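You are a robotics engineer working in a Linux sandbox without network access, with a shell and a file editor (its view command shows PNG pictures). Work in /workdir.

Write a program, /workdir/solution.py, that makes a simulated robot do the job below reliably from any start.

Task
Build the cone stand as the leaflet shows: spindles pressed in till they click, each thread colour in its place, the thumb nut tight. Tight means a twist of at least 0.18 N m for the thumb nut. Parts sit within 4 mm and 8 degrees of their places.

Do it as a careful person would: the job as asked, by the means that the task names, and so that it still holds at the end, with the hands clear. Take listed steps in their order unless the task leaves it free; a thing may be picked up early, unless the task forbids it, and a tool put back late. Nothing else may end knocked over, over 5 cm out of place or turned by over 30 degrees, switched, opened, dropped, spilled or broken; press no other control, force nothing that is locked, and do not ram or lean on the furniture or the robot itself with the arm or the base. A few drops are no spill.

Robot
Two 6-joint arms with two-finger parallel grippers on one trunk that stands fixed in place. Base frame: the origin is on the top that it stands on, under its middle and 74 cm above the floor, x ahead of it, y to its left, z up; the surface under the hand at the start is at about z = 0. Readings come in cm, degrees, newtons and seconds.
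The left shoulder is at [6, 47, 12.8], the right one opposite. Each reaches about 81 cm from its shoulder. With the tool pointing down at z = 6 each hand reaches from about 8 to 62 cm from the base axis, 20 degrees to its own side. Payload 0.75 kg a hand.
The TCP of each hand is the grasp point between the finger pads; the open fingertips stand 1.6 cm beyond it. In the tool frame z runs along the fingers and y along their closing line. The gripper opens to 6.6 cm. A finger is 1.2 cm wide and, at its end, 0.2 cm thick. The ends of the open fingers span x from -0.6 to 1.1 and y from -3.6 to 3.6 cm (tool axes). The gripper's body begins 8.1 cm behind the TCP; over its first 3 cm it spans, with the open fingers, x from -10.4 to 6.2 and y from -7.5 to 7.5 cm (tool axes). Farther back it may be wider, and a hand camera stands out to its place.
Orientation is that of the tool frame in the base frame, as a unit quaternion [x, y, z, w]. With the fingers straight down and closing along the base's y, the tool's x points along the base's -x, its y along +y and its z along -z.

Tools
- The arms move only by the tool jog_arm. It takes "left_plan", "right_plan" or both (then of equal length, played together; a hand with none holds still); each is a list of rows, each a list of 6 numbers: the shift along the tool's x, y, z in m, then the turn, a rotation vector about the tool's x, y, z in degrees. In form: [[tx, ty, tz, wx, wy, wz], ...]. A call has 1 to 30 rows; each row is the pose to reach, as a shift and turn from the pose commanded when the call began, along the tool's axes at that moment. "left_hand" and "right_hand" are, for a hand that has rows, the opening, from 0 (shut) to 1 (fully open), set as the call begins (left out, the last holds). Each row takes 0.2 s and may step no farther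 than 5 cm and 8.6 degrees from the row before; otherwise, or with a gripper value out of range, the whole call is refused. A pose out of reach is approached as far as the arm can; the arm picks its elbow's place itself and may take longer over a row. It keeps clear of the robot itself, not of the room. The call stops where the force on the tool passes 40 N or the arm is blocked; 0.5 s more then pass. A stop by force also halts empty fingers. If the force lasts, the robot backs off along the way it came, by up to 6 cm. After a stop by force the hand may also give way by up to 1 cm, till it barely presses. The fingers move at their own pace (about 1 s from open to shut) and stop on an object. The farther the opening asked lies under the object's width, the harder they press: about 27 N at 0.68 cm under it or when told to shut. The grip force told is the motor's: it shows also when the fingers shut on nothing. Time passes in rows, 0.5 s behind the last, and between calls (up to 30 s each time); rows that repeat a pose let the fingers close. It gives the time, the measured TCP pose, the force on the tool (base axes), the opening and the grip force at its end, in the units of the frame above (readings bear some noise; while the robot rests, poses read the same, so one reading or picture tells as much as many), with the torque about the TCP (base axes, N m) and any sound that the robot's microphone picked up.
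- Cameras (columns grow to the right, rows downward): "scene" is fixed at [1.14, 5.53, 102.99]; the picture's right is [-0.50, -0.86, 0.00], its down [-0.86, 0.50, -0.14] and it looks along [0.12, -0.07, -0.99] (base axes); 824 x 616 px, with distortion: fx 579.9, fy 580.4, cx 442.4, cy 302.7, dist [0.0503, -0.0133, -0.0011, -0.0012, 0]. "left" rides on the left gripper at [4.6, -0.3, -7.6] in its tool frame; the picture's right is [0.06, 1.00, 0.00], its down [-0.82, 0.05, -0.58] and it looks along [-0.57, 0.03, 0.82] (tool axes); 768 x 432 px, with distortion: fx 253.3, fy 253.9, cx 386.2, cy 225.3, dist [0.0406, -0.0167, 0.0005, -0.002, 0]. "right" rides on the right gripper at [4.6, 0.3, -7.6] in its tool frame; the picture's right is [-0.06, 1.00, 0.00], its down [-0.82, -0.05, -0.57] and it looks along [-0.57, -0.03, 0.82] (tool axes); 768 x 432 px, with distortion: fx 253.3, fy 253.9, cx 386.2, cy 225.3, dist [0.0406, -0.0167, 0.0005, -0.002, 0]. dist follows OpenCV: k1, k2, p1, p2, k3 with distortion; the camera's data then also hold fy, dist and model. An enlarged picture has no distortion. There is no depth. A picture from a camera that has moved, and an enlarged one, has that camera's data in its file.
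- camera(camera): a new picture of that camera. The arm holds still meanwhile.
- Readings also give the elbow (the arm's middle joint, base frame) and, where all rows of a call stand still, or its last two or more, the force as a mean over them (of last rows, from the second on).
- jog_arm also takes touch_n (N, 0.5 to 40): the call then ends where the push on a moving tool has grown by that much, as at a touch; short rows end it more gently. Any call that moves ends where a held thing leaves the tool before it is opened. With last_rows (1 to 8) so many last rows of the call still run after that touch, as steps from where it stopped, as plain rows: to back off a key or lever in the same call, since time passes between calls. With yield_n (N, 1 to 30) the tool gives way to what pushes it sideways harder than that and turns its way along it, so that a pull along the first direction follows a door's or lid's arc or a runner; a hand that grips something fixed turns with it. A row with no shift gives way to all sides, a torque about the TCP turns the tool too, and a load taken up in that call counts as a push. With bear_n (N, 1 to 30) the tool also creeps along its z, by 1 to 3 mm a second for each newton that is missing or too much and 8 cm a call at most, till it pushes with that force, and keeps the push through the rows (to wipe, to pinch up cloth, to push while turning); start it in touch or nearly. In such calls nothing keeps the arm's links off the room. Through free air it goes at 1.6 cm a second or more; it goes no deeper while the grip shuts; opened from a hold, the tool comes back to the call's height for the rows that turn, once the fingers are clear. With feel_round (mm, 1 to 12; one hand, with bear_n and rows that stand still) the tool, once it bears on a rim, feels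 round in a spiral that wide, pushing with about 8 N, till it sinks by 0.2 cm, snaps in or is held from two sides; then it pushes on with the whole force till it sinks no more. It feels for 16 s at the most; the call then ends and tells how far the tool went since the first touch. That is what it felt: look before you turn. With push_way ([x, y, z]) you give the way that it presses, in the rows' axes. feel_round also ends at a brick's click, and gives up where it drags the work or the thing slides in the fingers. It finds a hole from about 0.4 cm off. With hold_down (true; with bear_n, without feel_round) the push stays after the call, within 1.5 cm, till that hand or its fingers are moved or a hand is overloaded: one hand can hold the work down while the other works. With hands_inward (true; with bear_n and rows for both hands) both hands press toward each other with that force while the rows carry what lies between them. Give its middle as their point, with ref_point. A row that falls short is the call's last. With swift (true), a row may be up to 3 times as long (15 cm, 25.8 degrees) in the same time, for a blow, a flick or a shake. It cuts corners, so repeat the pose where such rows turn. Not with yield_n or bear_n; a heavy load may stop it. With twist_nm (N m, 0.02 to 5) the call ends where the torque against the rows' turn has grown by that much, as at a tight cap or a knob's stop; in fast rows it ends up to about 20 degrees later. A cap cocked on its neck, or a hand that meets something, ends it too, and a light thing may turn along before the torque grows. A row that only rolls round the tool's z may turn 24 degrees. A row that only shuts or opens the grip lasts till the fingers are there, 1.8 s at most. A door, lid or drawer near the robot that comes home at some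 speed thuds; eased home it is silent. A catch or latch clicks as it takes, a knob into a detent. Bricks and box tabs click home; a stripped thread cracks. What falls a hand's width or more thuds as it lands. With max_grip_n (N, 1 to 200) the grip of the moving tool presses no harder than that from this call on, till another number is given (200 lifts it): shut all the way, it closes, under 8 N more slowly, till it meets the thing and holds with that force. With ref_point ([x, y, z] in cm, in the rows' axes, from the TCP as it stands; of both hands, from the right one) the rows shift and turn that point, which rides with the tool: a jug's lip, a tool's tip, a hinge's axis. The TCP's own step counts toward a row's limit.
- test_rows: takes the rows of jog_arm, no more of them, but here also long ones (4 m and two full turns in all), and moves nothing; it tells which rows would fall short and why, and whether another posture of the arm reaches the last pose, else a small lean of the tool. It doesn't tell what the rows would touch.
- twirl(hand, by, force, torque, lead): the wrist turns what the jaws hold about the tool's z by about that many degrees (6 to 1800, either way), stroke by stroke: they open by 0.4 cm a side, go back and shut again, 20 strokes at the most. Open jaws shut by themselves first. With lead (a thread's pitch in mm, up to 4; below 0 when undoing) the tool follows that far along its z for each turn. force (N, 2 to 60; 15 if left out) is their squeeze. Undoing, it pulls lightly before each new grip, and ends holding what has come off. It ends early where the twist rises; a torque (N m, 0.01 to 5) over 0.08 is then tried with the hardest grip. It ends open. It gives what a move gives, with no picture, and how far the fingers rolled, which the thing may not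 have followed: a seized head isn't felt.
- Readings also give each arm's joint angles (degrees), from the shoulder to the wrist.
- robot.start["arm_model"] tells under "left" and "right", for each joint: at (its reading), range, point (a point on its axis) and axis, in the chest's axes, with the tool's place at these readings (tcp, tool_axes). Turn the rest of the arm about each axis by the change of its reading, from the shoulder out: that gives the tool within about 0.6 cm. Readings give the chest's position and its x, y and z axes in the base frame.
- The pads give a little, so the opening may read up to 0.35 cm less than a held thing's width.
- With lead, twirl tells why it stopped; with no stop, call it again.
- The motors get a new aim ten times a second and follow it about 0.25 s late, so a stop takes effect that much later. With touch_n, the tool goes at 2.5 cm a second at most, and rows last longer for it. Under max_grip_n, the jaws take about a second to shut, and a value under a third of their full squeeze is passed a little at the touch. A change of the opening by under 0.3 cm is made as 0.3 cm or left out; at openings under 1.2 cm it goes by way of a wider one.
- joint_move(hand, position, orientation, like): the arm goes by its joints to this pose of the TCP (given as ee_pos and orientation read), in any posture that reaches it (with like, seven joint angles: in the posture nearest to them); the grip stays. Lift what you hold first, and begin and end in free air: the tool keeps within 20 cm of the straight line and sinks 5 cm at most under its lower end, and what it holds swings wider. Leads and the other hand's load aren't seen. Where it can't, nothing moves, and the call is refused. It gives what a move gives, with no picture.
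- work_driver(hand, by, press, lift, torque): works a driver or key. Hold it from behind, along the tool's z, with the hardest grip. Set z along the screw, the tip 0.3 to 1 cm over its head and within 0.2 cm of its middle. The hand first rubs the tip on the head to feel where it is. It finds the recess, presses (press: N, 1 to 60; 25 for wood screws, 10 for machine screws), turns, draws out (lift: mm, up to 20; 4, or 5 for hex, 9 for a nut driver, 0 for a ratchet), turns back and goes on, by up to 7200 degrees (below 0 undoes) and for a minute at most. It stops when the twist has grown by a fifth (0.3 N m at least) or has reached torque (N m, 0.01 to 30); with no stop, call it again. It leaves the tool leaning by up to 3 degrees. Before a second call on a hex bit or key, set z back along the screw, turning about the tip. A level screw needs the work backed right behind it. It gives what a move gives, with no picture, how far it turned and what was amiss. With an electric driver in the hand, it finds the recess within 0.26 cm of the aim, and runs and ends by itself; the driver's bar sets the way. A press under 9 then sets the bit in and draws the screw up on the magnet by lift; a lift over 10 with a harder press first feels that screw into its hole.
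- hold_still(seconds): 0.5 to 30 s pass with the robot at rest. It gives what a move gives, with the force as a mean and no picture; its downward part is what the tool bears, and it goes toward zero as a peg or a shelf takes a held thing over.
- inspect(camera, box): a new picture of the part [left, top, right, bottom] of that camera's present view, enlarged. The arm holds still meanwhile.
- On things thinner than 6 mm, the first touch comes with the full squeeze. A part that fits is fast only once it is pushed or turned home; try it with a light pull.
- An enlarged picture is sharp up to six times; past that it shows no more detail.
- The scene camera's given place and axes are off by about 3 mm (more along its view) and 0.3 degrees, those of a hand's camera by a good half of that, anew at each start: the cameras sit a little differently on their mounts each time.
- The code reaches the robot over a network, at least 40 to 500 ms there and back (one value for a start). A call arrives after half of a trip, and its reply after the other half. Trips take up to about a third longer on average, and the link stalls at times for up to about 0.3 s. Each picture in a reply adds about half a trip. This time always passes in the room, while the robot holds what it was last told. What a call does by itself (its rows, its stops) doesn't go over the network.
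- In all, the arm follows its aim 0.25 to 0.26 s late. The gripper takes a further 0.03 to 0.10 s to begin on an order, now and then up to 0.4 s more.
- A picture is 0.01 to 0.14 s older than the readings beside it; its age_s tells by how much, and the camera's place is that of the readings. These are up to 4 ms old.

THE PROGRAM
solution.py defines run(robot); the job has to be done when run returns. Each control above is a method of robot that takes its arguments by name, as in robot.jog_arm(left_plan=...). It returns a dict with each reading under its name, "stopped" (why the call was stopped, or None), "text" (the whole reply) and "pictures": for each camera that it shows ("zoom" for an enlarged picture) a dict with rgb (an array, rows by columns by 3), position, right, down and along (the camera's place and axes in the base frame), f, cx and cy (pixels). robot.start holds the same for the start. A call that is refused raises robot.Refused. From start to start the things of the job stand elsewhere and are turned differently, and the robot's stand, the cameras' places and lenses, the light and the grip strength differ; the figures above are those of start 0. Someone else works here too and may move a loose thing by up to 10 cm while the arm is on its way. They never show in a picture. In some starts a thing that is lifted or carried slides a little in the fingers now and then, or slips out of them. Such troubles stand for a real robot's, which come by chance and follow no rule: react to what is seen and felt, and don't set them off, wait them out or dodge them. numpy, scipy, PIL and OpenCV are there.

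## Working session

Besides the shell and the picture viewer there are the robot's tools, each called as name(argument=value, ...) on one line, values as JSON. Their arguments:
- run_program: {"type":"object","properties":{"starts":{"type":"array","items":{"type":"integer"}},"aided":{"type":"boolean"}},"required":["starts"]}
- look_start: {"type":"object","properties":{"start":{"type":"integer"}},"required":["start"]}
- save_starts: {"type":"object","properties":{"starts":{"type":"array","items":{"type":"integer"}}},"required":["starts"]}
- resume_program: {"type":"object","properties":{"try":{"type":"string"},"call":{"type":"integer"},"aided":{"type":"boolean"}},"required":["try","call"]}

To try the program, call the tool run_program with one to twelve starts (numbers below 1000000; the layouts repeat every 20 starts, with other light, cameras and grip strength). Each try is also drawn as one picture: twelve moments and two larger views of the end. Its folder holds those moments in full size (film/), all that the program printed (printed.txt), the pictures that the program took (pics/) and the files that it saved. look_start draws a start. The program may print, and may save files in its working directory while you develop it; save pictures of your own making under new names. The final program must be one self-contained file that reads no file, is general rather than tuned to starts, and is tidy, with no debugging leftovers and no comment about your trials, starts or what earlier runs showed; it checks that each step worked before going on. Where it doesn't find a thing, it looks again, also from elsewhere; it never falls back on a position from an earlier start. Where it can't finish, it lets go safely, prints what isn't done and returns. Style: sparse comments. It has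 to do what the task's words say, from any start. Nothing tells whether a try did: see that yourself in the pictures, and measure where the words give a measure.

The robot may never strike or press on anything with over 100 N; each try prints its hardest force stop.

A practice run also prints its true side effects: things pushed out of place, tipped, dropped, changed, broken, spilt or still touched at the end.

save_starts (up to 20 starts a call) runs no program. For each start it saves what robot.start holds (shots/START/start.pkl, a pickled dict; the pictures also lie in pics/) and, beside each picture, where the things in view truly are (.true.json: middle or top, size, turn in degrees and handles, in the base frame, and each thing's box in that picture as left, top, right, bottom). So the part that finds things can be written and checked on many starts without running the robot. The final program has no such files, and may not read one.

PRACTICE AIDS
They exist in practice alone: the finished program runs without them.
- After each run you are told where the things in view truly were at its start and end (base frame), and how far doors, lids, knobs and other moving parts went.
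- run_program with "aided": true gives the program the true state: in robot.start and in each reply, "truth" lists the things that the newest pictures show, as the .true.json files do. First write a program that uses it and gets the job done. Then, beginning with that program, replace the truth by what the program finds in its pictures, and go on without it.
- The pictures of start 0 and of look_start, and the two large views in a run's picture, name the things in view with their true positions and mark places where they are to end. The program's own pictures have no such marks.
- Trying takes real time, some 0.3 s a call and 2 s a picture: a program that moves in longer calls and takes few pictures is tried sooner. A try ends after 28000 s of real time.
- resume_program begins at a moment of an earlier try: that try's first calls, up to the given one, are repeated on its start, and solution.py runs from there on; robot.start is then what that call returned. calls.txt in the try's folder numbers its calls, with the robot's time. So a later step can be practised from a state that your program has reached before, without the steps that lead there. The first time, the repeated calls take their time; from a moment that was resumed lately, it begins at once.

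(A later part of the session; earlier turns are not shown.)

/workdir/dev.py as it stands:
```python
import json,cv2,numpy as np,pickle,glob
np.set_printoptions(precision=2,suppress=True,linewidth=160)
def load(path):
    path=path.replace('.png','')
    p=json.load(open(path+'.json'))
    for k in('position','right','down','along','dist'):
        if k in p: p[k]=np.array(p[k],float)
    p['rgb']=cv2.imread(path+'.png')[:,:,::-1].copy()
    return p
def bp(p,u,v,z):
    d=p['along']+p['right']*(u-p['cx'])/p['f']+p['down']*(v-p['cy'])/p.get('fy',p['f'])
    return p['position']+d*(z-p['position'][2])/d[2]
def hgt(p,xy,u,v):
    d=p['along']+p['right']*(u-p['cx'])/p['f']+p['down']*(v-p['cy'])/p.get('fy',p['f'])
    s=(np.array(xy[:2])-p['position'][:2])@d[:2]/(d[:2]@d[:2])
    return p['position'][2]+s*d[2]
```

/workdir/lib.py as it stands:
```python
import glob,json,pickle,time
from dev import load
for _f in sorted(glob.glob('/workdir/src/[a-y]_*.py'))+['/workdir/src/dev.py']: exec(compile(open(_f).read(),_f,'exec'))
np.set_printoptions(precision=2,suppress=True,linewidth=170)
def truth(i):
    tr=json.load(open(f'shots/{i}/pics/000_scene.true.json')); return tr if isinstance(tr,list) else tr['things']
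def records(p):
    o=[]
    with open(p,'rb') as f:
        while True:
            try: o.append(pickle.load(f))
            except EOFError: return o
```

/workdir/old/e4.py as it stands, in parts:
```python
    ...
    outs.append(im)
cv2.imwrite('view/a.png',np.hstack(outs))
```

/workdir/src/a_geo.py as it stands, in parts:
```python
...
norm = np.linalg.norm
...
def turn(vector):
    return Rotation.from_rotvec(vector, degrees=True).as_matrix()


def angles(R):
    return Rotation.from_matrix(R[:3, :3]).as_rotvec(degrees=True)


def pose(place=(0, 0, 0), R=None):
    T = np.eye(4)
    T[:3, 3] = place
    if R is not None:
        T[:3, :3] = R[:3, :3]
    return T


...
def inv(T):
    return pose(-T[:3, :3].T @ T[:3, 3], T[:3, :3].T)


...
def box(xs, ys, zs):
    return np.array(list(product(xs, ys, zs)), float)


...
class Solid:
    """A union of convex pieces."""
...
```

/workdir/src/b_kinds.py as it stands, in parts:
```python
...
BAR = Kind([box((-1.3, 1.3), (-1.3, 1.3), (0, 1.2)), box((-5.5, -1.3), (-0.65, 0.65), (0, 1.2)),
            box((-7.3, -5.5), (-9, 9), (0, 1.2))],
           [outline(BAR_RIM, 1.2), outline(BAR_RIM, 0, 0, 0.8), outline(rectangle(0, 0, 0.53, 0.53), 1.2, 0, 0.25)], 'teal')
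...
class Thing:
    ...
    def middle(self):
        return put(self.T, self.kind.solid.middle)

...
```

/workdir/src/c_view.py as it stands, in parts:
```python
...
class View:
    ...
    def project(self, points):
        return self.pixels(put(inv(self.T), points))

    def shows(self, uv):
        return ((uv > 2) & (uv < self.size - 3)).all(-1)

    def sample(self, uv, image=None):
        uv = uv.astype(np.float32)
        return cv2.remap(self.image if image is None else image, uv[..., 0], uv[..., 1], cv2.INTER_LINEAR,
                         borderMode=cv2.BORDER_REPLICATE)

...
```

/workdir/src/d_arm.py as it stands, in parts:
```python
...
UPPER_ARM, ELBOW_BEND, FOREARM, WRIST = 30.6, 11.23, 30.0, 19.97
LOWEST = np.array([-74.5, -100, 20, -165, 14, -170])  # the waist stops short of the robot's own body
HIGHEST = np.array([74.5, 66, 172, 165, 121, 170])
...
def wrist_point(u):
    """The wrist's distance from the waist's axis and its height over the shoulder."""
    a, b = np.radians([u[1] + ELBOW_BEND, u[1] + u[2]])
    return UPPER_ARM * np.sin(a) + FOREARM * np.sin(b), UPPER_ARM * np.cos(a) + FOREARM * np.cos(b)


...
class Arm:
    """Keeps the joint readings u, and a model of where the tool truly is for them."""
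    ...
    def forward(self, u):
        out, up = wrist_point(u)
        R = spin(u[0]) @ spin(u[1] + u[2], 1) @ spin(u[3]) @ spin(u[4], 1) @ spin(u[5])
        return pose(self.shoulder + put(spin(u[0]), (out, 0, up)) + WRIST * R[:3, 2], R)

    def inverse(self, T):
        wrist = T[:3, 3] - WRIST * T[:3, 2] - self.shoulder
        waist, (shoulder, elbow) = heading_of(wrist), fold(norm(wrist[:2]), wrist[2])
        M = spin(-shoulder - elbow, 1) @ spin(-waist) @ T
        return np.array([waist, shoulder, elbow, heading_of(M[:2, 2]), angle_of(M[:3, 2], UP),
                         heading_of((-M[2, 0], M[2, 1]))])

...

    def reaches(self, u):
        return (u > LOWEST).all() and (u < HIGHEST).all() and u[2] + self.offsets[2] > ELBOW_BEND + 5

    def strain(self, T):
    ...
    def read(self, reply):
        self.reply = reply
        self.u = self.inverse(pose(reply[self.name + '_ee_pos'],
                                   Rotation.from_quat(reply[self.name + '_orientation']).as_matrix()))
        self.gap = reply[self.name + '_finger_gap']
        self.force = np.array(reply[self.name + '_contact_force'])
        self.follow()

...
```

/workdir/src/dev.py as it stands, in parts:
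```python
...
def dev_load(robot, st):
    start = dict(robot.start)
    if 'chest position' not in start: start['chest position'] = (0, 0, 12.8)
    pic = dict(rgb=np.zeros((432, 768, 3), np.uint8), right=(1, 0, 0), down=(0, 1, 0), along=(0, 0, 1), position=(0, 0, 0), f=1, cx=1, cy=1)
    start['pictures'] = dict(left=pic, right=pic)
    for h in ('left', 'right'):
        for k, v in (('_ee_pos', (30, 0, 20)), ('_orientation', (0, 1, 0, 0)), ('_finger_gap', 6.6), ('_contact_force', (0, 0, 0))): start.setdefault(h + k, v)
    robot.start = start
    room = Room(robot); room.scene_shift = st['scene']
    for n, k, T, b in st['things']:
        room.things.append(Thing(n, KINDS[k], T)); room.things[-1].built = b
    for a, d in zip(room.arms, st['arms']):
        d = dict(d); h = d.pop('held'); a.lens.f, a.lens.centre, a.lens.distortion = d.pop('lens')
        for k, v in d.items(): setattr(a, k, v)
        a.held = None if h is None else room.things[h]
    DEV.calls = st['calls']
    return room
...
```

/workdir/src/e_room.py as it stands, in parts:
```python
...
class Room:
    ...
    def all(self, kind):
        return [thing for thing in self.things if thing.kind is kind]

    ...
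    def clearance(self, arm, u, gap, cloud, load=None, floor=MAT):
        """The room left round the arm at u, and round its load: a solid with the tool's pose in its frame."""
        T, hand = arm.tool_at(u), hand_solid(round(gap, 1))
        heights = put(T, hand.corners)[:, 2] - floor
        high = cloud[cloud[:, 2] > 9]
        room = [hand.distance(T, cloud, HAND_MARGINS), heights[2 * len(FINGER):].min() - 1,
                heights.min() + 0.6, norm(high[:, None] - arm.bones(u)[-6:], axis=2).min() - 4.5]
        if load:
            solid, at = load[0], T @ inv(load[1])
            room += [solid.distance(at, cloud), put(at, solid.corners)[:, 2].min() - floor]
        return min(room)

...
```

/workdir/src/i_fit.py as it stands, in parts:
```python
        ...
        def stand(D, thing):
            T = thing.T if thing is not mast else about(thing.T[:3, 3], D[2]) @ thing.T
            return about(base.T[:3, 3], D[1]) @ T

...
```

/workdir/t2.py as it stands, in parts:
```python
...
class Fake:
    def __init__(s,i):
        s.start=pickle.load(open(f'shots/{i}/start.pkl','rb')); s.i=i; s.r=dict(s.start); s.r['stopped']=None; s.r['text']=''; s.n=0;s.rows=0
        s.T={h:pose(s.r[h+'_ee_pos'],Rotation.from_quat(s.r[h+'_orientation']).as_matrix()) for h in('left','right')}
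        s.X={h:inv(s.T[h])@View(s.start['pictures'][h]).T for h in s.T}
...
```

View /workdir/view/a.jpg

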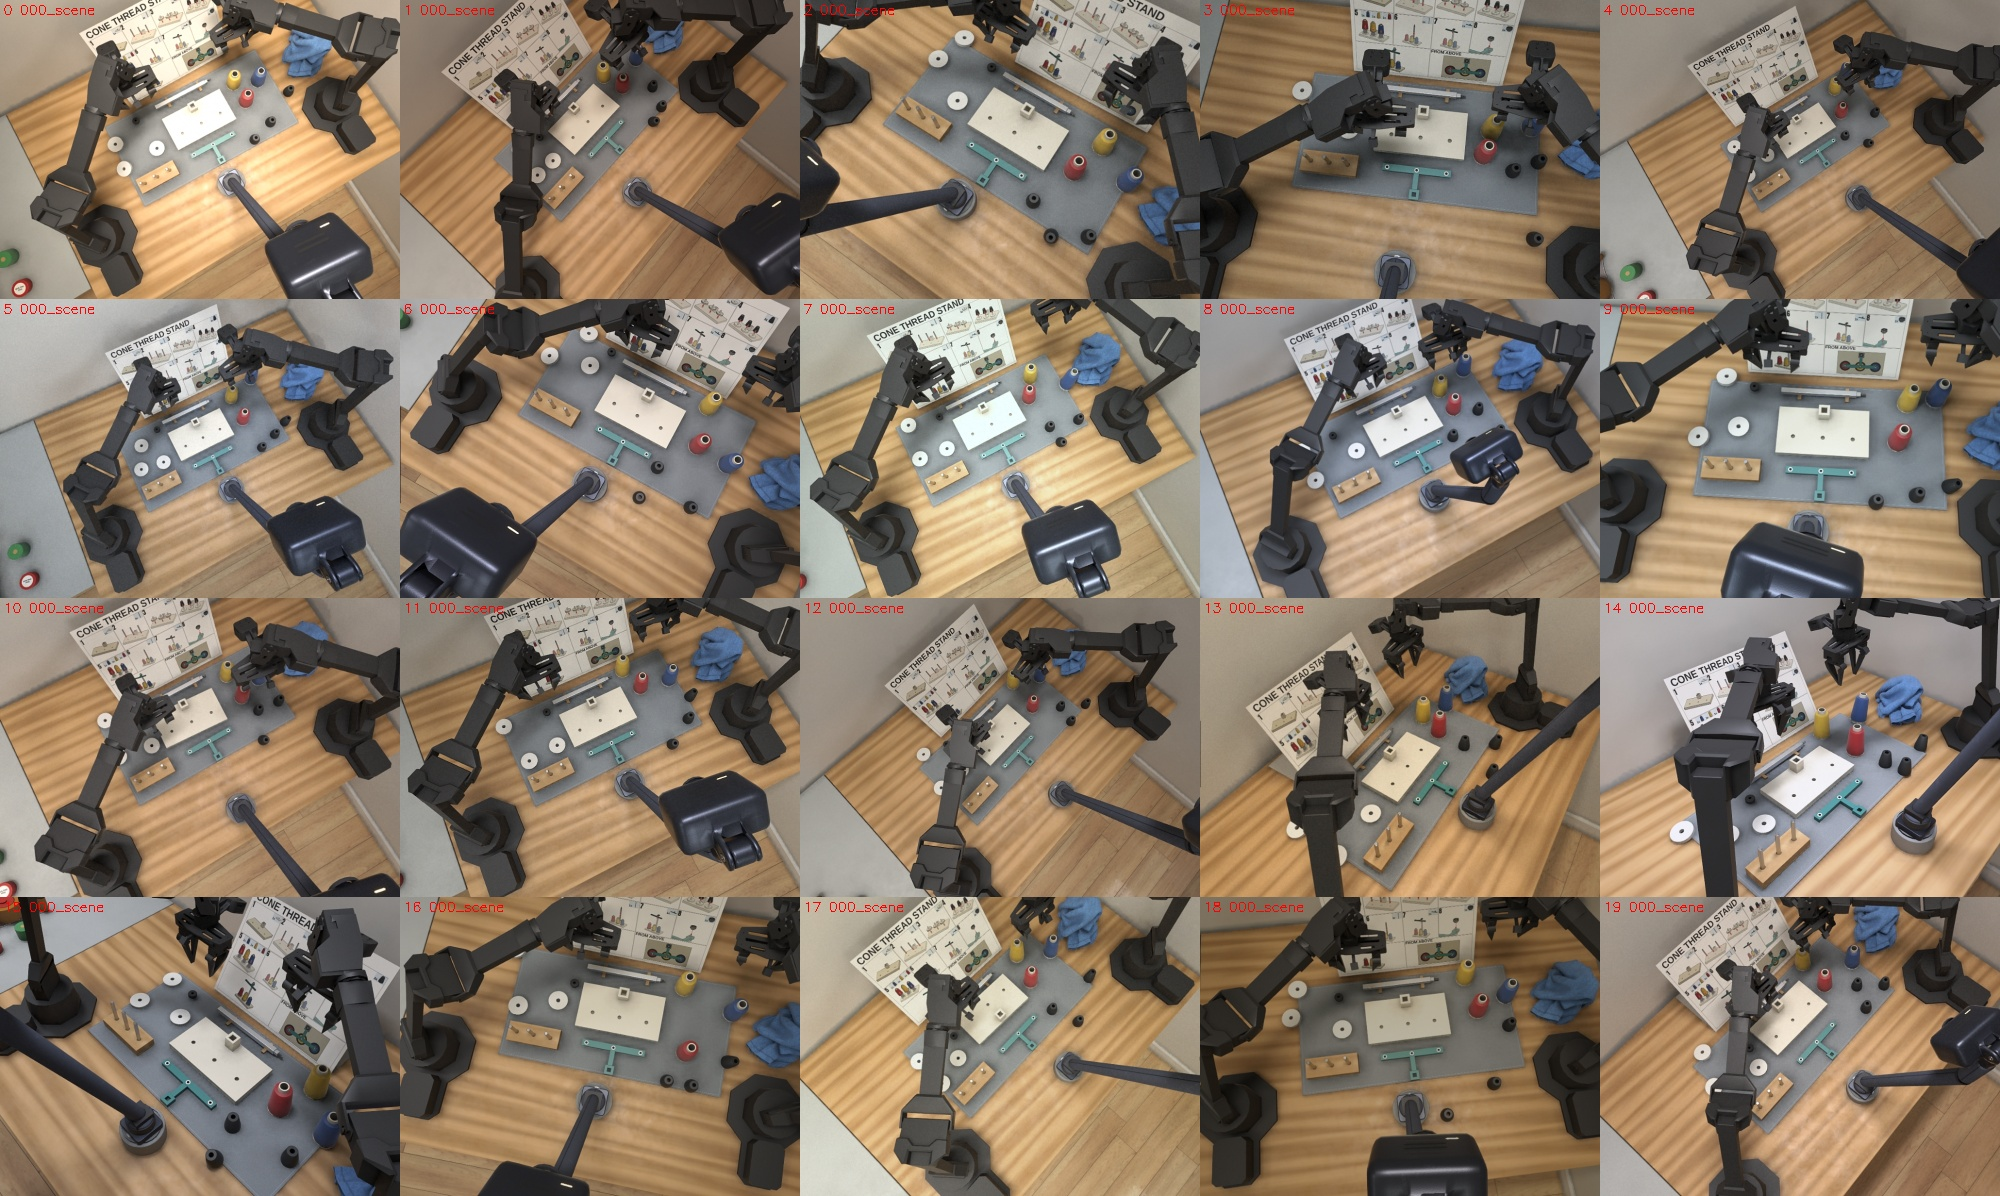

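```bash
cd /workdir; cat > t8.py <<'E'
from lib import *
print([[t['centre'][:2] for t in truth(i) if t['name']=='thread guide bar'] for i in range(20)])
class R: pass
def mk(name):
    a=Arm.__new__(Arm); a.name=name; a.side=1 if name=='left' else -1; a.shoulder=np.array([6,47*a.side,12.8]); return a
def jac(a,u):
    T=a.forward(u); J=[]
    for i in range(6):
        v=u.copy(); v[i]+=1e-3; T2=a.forward(v)
        J.append(np.r_[(T2[:3,3]-T[:3,3])/100, np.radians(angles(T2@inv(T)))]/np.radians(1e-3))
    return np.array(J)
for run in ('runs/009_start19','runs/009_start3'):
  m=records(run+'/moves.pkl'); a=mk('left'); cmd=None; X=[];Y=[];U=[]
  for name,before,part,sl,u,opt,rep in m:
    if name!='left': continue
    a.u,a.slack=before
    if cmd is None or 'bear_n' in opt: 
        seg=0 if cmd is None else seg+1
    rows,_=a.rows(part); ch=pose(np.array(rows[-1][:3])*100,turn(rows[-1][3:]))
    if cmd is None: cmd=a.forward(a.u)
    cmd=cmd@ch
    if 'bear_n' in opt: cmd=a.forward(u); continue
    w=np.r_[rep['left_contact_force'],rep['left_ft_torque']]
    X.append(np.r_[a.inverse(cmd)-u,seg]); Y.append(-jac(a,u)@w); U.append(u)
  X=np.array(X);Y=np.array(Y);U=np.array(U)
  print(run)
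  for s in (0,1):
    k=X[:,6]==s
    for i in range(6):
        A=np.c_[X[k,i],np.ones(k.sum()),[wrist_point(u)[0] for u in U[k]]]
        c,*_=np.linalg.lstsq(A,Y[k,i],rcond=None); print(s,i,np.round(c,3),'res',np.std(A@c-Y[k,i]).round(3),'range',Y[k,i].min().round(2),Y[k,i].max().round(2))
  if '19' in run: print(np.c_[X[:,:6],Y][-32:])
E
python3 t8.py
```

```text
[[[11.7, -1.3]], [[17.2, -7.2]], [[10.8, -2.4]], [[22.2, -2.2]], [[21.2, 2.3]], [[11.6, 0.3]], [[12.2, -2.2]], [[11.7, -2.7]], [[12.4, -2.4]], [[12.2, -2.2]], [[22.2, -2.2]], [[11.9, -0.9]], [[20.5, -0.9]], [[12.2, -2.2]], [[16.4, 3.3]], [[12.2, 2.8]], [[12.2, -2.2]], [[17.2, 2.8]], [[12.2, -2.2]], [[17.2, -2.2]]]
runs/009_start19
0 0 [ 0.18  0.06 -0.  ] res 0.325 range -0.72 0.81
0 1 [-0.21  0.85 -0.02] res 0.641 range -1.54 1.21
0 2 [ 2.18  1.09 -0.  ] res 0.745 range -2.7 2.24
0 3 [ 0.07  0.03 -0.  ] res 0.121 range -0.27 0.28
0 4 [-1.2   1.   -0.02] res 0.92 range -2.31 1.77
0 5 [ 0.01  0.01 -0.  ] res 0.04 range -0.07 0.08
1 0 [ 0.24 -0.31  0.01] res 0.277 range -0.9 0.66
1 1 [3.79 0.57 0.09] res 1.904 range -1.81 11.01
1 2 [2.74 1.04 0.03] res 1.103 range -2.51 7.18
1 3 [ 0.24  0.16 -0.  ] res 0.117 range -0.45 0.2
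1 4 [-0.67  0.05  0.  ] res 0.671 range -1.86 1.46
1 5 [ 0.02 -0.05  0.  ] res 0.039 range -0.08 0.1
[[-0.64 -0.22 -2.66  0.04  0.55  0.17 -0.2  -1.12 -2.51 -0.08 -1.86 -0.08]
 [-0.7  -0.58 -1.39  0.23  0.46  0.38 -0.07  0.31 -0.37 -0.04 -0.53 -0.04]
 [-0.46 -0.71 -0.91 -0.13  0.32  0.71 -0.25  0.72  0.36 -0.11 -0.06 -0.05]
 [-0.45 -0.85 -0.92 -0.07  0.46  0.72 -0.15  0.67  0.89 -0.03  0.55 -0.01]
 [-0.47 -1.06 -0.27 -0.01 -0.28  0.72 -0.08  0.6   0.25 -0.   -0.1  -0.02]
 [-0.33 -0.9   0.17 -0.28 -0.39  0.93 -0.04  5.19  3.9  -0.07  0.97  0.03]
 [-0.31 -0.73 -0.25 -0.2  -0.12  0.86  0.39  2.51  2.13  0.08  0.75  0.  ]
 [-0.26 -0.48 -0.01 -0.32 -0.26  0.91 -0.46  4.42  2.98 -0.21  0.49  0.02]
 [-0.28 -0.47  0.76 -0.34 -0.63  0.92  0.51  6.39  4.23  0.11  0.72  0.01]
 [-0.32  0.11  0.48 -0.25 -0.03  0.77 -0.04  7.91  5.65 -0.12  1.31  0.  ]
 [-0.29  0.37  0.9  -0.38 -0.35  0.81 -0.21  9.58  5.9  -0.2   0.76 -0.01]
 [-0.27  0.86  0.76 -0.52  0.05  0.93 -0.4  10.79  6.9  -0.28  1.12  0.01]
 [-0.3   0.89  1.36 -0.56 -0.32  0.87 -0.29 10.78  6.95 -0.22  1.19  0.03]
 [-0.32  0.92  1.21 -0.53 -0.03  0.86 -0.9  11.01  7.18 -0.45  1.31 -0.02]
 [-0.3  -0.71 -0.78 -0.53  0.51  0.83 -0.23  0.97  0.84 -0.14  0.33 -0.02]
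 [-0.37 -2.4  -1.33 -0.36  0.12  0.9   0.19 -1.81 -1.18  0.09 -0.17  0.01]
 [ 0.85 -0.96 -0.55 -0.27  0.13  2.03 -0.01  0.1   1.38  0.05  0.78  0.08]
 [ 0.08 -0.2  -0.22  0.04 -0.18  1.17 -0.03  0.49  1.02 -0.02  0.27 -0.03]
 [ 0.17 -0.38 -0.18 -0.24 -0.11  1.3  -0.09  0.58  0.47 -0.07 -0.08 -0.03]
 [ 0.26 -0.74 -0.22 -0.27 -0.14  1.41  0.04  0.8   0.66  0.03 -0.06 -0.02]
 [ 0.37 -1.22 -1.42 -0.16  0.1   1.47  0.13 -1.03 -1.52  0.11 -0.22  0.01]
 [-0.51 -0.89 -1.49 -0.28  0.15  0.92 -0.31 -0.92 -2.23 -0.11 -1.4   0.01]
 [-0.4  -1.   -0.26 -0.15 -0.12  0.92 -0.09  0.9   0.47 -0.03 -0.09 -0.03]
 [-0.47 -0.83 -0.28  0.16  0.11  0.89 -0.29  1.32  1.   -0.1   0.15  0.02]
 [-0.41 -1.1  -0.4  -0.12 -0.32  0.86 -0.22 -0.29 -0.89 -0.03 -0.55  0.02]
 [-0.44 -0.89 -1.3  -0.17 -0.03  0.87 -0.24 -0.93 -2.28 -0.06 -1.43  0.06]
 [-0.47 -0.88 -0.56 -0.1   0.19  0.82 -0.42  0.11  0.05 -0.06  0.03  0.08]
 [-0.47 -0.91 -0.88  0.12  0.63  0.73 -0.14  0.4   0.57 -0.04  0.29  0.04]
 [-0.4   1.14  0.5   0.   -0.    0.88  0.66  9.62  5.43  0.15 -0.18 -0.01]
 [-0.38  1.12  0.5   0.    0.02  0.9   0.13  9.65  5.55 -0.06 -0.09 -0.05]
 [-0.34 -0.81 -0.47 -0.08  0.09  0.94  0.23  0.28 -0.12  0.16 -0.25  0.04]
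 [-0.29 -2.07 -1.89 -0.15  0.59  0.92 -0.03 -0.74 -0.53 -0.03 -0.07  0.05]]
runs/009_start3
0 0 [-0.1   0.31 -0.01] res 0.289 range -0.65 0.63
0 1 [ 0.81  0.58 -0.02] res 0.913 range -1.87 2.64
0 2 [ 1.56  2.92 -0.07] res 0.83 range -2.93 1.65
0 3 [ 0.2  0.  -0. ] res 0.083 range -0.19 0.31
0 4 [ 0.21  1.09 -0.03] res 0.687 range -2.02 0.97
0 5 [-0.    0.06 -0.  ] res 0.031 range -0.08 0.07
1 0 [ 0.81  0.22 -0.  ] res 0.301 range -0.55 0.88
1 1 [ 4.05 -5.16  0.08] res 2.363 range -1.51 12.61
1 2 [ 3.09  3.68 -0.04] res 0.9 range -2.65 8.48
1 3 [ 0.33 -0.24  0.01] res 0.11 range -0.16 0.38
1 4 [-0.59  1.26 -0.01] res 1.041 range -1.91 2.22
1 5 [ 0.03 -0.02  0.  ] res 0.029 range -0.09 0.09
```

```bash
cd /workdir; cat > t9.py <<'E'
from lib import *
fs=[]
for i in (1,4,14,17,19,13,5,12):
    st=pickle.load(open(f'shots/{i}/start.pkl','rb')); v=View(st['pictures']['scene'])
    xs,ys=np.meshgrid(np.arange(80,-30,-0.3),np.arange(-35,-80,-0.3),indexing='ij')
    uv=v.project(np.stack([xs,ys,0*xs],-1)); im=v.sample(uv,v.rgb[:,:,::-1].copy()); im[~v.shows(uv)]=0
    for y in (-55,-60,-65,-70): im[::6,int((-35-y)/0.3)]=(0,0,255)
    cv2.putText(im,'%d %.1f'%(i,[t['centre'][1] for t in truth(i) if t['name']=='thread guide bar'][0]),(2,14),0,0.5,(0,255,0))
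    fs.append(im)
cv2.imwrite('view/a.png',np.hstack(fs))
E
python3 t9.py
```

```text
(no output)
```

View /workdir/view/a.png

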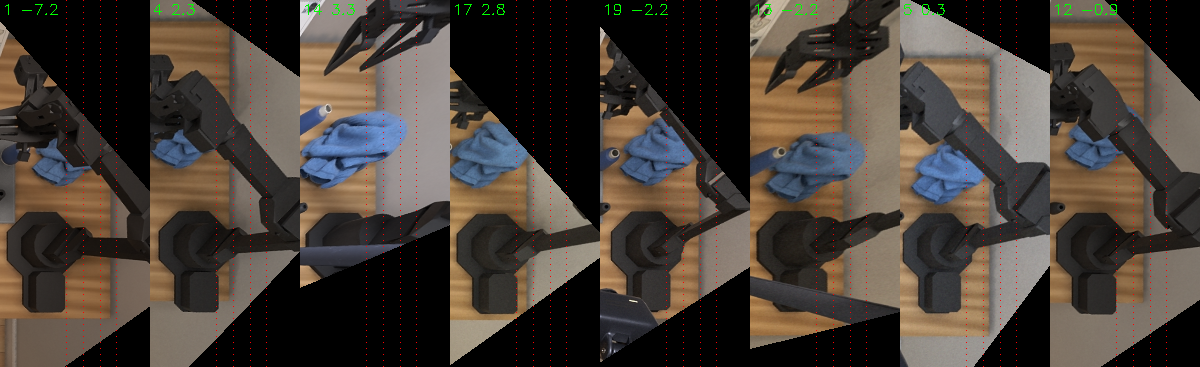

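```bash
cd /workdir; python3 - <<'E'
from lib import *
for i in range(20):
    for f in glob.glob(f'shots/{i}/pics/*.true.json'):
        tr=json.load(open(f)); tr=tr if isinstance(tr,list) else tr['things']
        c=[{k:v for k,v in t.items() if k!='box'} for t in tr if 'shirt' in t['name']]
        if c: print(i,c); break
print([(i,t['centre'][:2]) for i in range(20) for t in truth(i) if t['name'] in('cone holder','thread cone') and t['centre'][1]<-31])
E
cat t6.py
```

```text
[(0, [18.4, -35.9]), (1, [20.8, -33.1]), (1, [32.6, -37.3]), (2, [10.5, -32.3]), (2, [27.8, -33.7]), (3, [11.8, -33.6]), (3, [31.7, -33.8]), (3, [41.2, -31.6]), (5, [14.7, -33.7]), (6, [24.4, -31.9]), (7, [11.0, -32.1]), (7, [25.5, -35.8]), (8, [36.1, -31.6]), (9, [13.7, -35.2]), (9, [38.0, -32.2]), (10, [26.0, -31.6]), (11, [18.8, -33.9]), (12, [17.5, -35.9]), (12, [40.4, -31.6]), (13, [28.7, -33.2]), (16, [17.9, -35.1]), (16, [32.3, -33.8]), (18, [20.5, -31.7]), (18, [30.0, -32.4]), (19, [16.7, -32.9]), (19, [30.5, -32.6])]
from lib import *
import lib,os,sys
class F: pass
def true_room(st):
    f=F(); f.start=pickle.load(open(f'/workdir/shots/{st}/start.pkl','rb')); room=Room(f)
    for a in room.arms: a.u=a.home
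    tr=truth(st); k=0
    for t in tr:
        n,c=t['name'],t['centre']
        K={'cone stand base':BASE,'foam pad':PAD,'cone holder':HOLDER,'thread cone':CONES[k%3],'steel spindle':SPINDLE,'thumb nut':NUT,'square mast':MAST,'thread guide bar':BAR}.get(n)
        if K is None: continue
        k+=n=='thread cone'; R=np.eye(4)
        if K is BASE: R=spin(t['yaw']+90)
        if K is BAR: R=spin(t['yaw']+90)
        if K is MAST: R=spin(90,0)
        room.things.append(Thing(n,K,pose(c)@R@pose(-K.solid.middle)))
    sp=np.mean([t.T[:3,3] for t in room.all(SPINDLE)],0); room.things.append(Thing('block',BLOCK,pose(sp-.5*UP)))
    m=room.all(MAST)[0].middle; room.things.append(Thing('leaf',LEAFLET,pose((m[0]+5,m[1],0))))
    return room
if __name__=='__main__':
  for st in map(int,sys.argv[1:]):
    room=true_room(st); base=room.base; o=''; t0=time.time(); os.chdir('/tmp/w')
    steps=[(K,(*h,z),e) for K,z,e in((SPINDLE,.4,1.6),(PAD,2,6.9),(HOLDER,3,5.9)) for h in sorted(HOLES,key=lambda h:put(base.T,(*h,0))[1]*(1 if K is not HOLDER else -1))]
    steps+=[(CONES[i],(*HOLES[i],3),5.9) for i in range(3)]+[(MAST,(*SOCKET,1.5),3.9),(BAR,(*SOCKET,21.85),2.75),(NUT,(*SOCKET,23.05),1.5)]
    for K,p,e in steps:
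        seat=base.T@pose(p); cs=[(plan(room,t,seat,e),t) for t in room.all(K) if not t.built]
        c,t=min(cs,key=lambda c:c[0][0] if c[0] else 99)
        o+=' %s%.0f:%.1f'%(c[1].name[0],angle_of(c[2].T[:3,2],-UP),c[0]) if c else ' --'
        t.T=seat; t.built=True
        if K in(SPINDLE,PAD,HOLDER,CONES[2]) and all(x.built for x in room.all(K)): o+=' |'
    print(st,'%.0fs'%(time.time()-t0),o); os.chdir('/workdir')
```

```bash
cd /workdir; python3 - <<'E'
import re
p='src/d_arm.py'; s=open(p).read()
s=s.replace("""    def reaches(self, u):
        return (u > LOWEST).all() and (u < HIGHEST).all() and u[2] + self.offsets[2] > ELBOW_BEND + 5
""","""    def elbow_room(self, u):
        \"\"\"How much farther the upper arm may lean out over the table's side, where a wall may stand.\"\"\"
        return 8.0 - UPPER_ARM * np.sin(np.radians(u[1])) * np.sin(np.radians(u[0])) * self.side if self.side < 0 else 9.0

    def reaches(self, u):
        return (u > LOWEST).all() and (u < HIGHEST).all() and u[2] + self.offsets[2] > ELBOW_BEND + 5 and self.elbow_room(u) > 0
""")
open(p,'w').write(s)
p='src/e_room.py'; s=open(p).read()
s=s.replace("heights.min() + 0.6, norm(","heights.min() + 0.6, arm.elbow_room(u) + 2.2, norm(")
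open(p,'w').write(s)
p='t6.py'; s=open(p).read()
s=s.replace("    return room","    room.furniture.append((Solid([box((22,48),(-60,-39),(0,8))],1.5),pose((0,room.all(BAR)[0].middle[1],0))))\n    return room")
open(p,'w').write(s)
E
mkdir -p /tmp/w; (python3 t6.py 0 1 2 3 4 5 6 7 8 9 > /tmp/a.txt &  python3 t6.py 10 11 12 13 14 15 16 17 18 19 > /tmp/b.txt; wait); cat /tmp/a.txt /tmp/b.txt
```

```text
0 7s  l20:0.9 l0:0.3 l10:0.6 | l20:2.0 l0:1.1 l10:1.0 | r10:1.2 r10:1.3 r20:1.7 | r10:0.8 r0:0.3 r0:0.3 | r50:5.6 -- l20:2.4
1 7s  r20:1.2 l20:0.9 l0:0.3 | r20:1.6 l20:1.8 l10:1.0 | r10:0.9 r10:1.3 r10:1.5 | r10:0.5 r0:0.3 r0:0.3 | r50:5.7 r10:1.7 l42:3.9
2 6s  l20:1.0 l10:0.7 l10:1.0 | l20:1.9 l0:1.1 l10:1.1 | r20:1.4 r20:2.3 r28:2.5 | r10:0.6 r0:0.3 r0:0.3 | r50:5.7 -- l20:2.4
3 6s  l28:1.3 l10:0.5 l0:0.3 | l28:2.7 l10:1.4 l10:1.0 | r20:0.9 r0:0.3 r20:1.9 | r20:1.0 r10:0.5 r0:0.3 | r50:5.6 -- l35:3.4
4 7s  l20:0.8 l0:0.3 l0:0.3 | l20:1.8 l0:1.1 l10:1.0 | l20:0.9 r10:0.5 r0:0.6 | r28:1.6 r10:0.8 r0:0.3 | r50:5.6 -- l28:2.4
5 7s  l10:0.5 l0:0.4 l10:0.6 | l10:1.3 l0:1.1 l10:1.0 | r20:1.5 r10:1.6 r20:1.9 | r20:0.9 r0:0.3 r0:0.3 | r50:5.6 -- l20:1.8
6 6s  l20:0.9 l0:0.4 l10:0.7 | l20:1.9 l0:1.1 l10:1.0 | r10:0.9 r20:2.2 r35:3.8 | r10:0.6 r0:0.3 r0:0.3 | r50:5.7 -- l28:2.4
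7 7s  l20:0.9 l10:0.6 l10:0.8 | l20:1.9 l0:1.1 l10:1.0 | r10:0.8 r20:2.0 r20:2.2 | r10:0.5 r0:0.3 r0:0.3 | r50:5.7 -- l28:2.4
8 7s  l20:0.9 l0:0.4 l10:0.6 | l20:2.0 l0:1.1 l10:1.0 | r10:0.6 r0:0.3 r20:2.1 | r10:0.6 r0:0.3 r0:0.3 | r50:5.7 -- l28:2.6
9 6s  l20:0.9 l0:0.4 l10:0.6 | l20:1.9 l0:1.1 l10:1.0 | r20:1.8 r10:1.6 r20:1.9 | r10:0.6 r0:0.3 r0:0.3 | r50:5.7 -- l28:2.5
10 7s  l20:0.9 l10:0.5 l0:0.3 | l20:1.8 l10:1.3 l10:1.0 | r20:1.4 r10:0.5 r0:0.3 | r28:1.4 r10:0.5 r0:0.3 | r50:5.5 -- l35:2.9
11 6s  l10:0.7 l0:0.4 l10:0.7 | l10:1.5 l0:1.1 l0:1.1 | r20:1.4 r20:2.2 r28:2.3 | r20:0.9 r0:0.3 r0:0.3 | r50:5.7 -- l20:1.9
12 7s  l20:0.8 l0:0.4 l0:0.3 | l20:1.8 l0:1.2 l10:1.0 | r20:1.1 r0:0.4 r10:1.5 | r20:1.3 r10:0.5 r0:0.3 | r50:5.6 -- l28:2.7
13 7s  l20:0.9 l0:0.4 l10:0.6 | l20:2.0 l0:1.1 l10:1.0 | r10:0.6 r20:2.4 r40:3.8 | r10:0.6 r0:0.3 r0:0.3 | r50:5.7 -- l28:2.7
14 7s  l10:0.5 l0:0.3 l0:0.3 | l10:1.3 l0:1.1 l10:1.0 | r28:1.9 r10:0.8 r10:1.5 | r28:1.4 r10:0.5 r0:0.3 | r60:5.6 l28:3.7 l20:1.9
15 7s  l10:0.5 l0:0.3 l0:0.4 | l10:1.3 l0:1.1 l10:1.0 | r20:1.0 r0:0.3 r28:2.3 | r20:1.4 r10:0.5 r0:0.3 | r50:5.6 -- l20:1.8
16 7s  l20:0.9 l0:0.4 l10:0.6 | l20:2.0 l0:1.1 l10:1.0 | r10:1.8 r10:2.0 r20:2.2 | r10:0.9 r0:0.3 r0:0.3 | r50:5.7 -- l28:2.5
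17 7s  l20:0.8 l0:0.3 l0:0.3 | l20:1.9 l0:1.1 l0:1.1 | l20:1.5 r20:1.8 r20:2.2 | r0:0.3 r20:0.9 r35:2.3 | -- l20:1.6 l20:1.6
18 7s  l20:0.9 l0:0.4 l10:0.6 | l20:1.9 l0:1.1 l10:1.0 | r10:1.1 r28:2.6 r64:8.8 | r10:0.6 r0:0.3 r0:0.3 | r50:5.7 -- l28:2.5
19 7s  l28:1.2 l10:0.5 l0:0.3 | l20:2.3 l10:1.4 l10:1.0 | r10:1.0 r0:0.3 r10:1.5 | r20:0.8 r0:0.3 r0:0.3 | -- r10:4.2 l35:3.3
```

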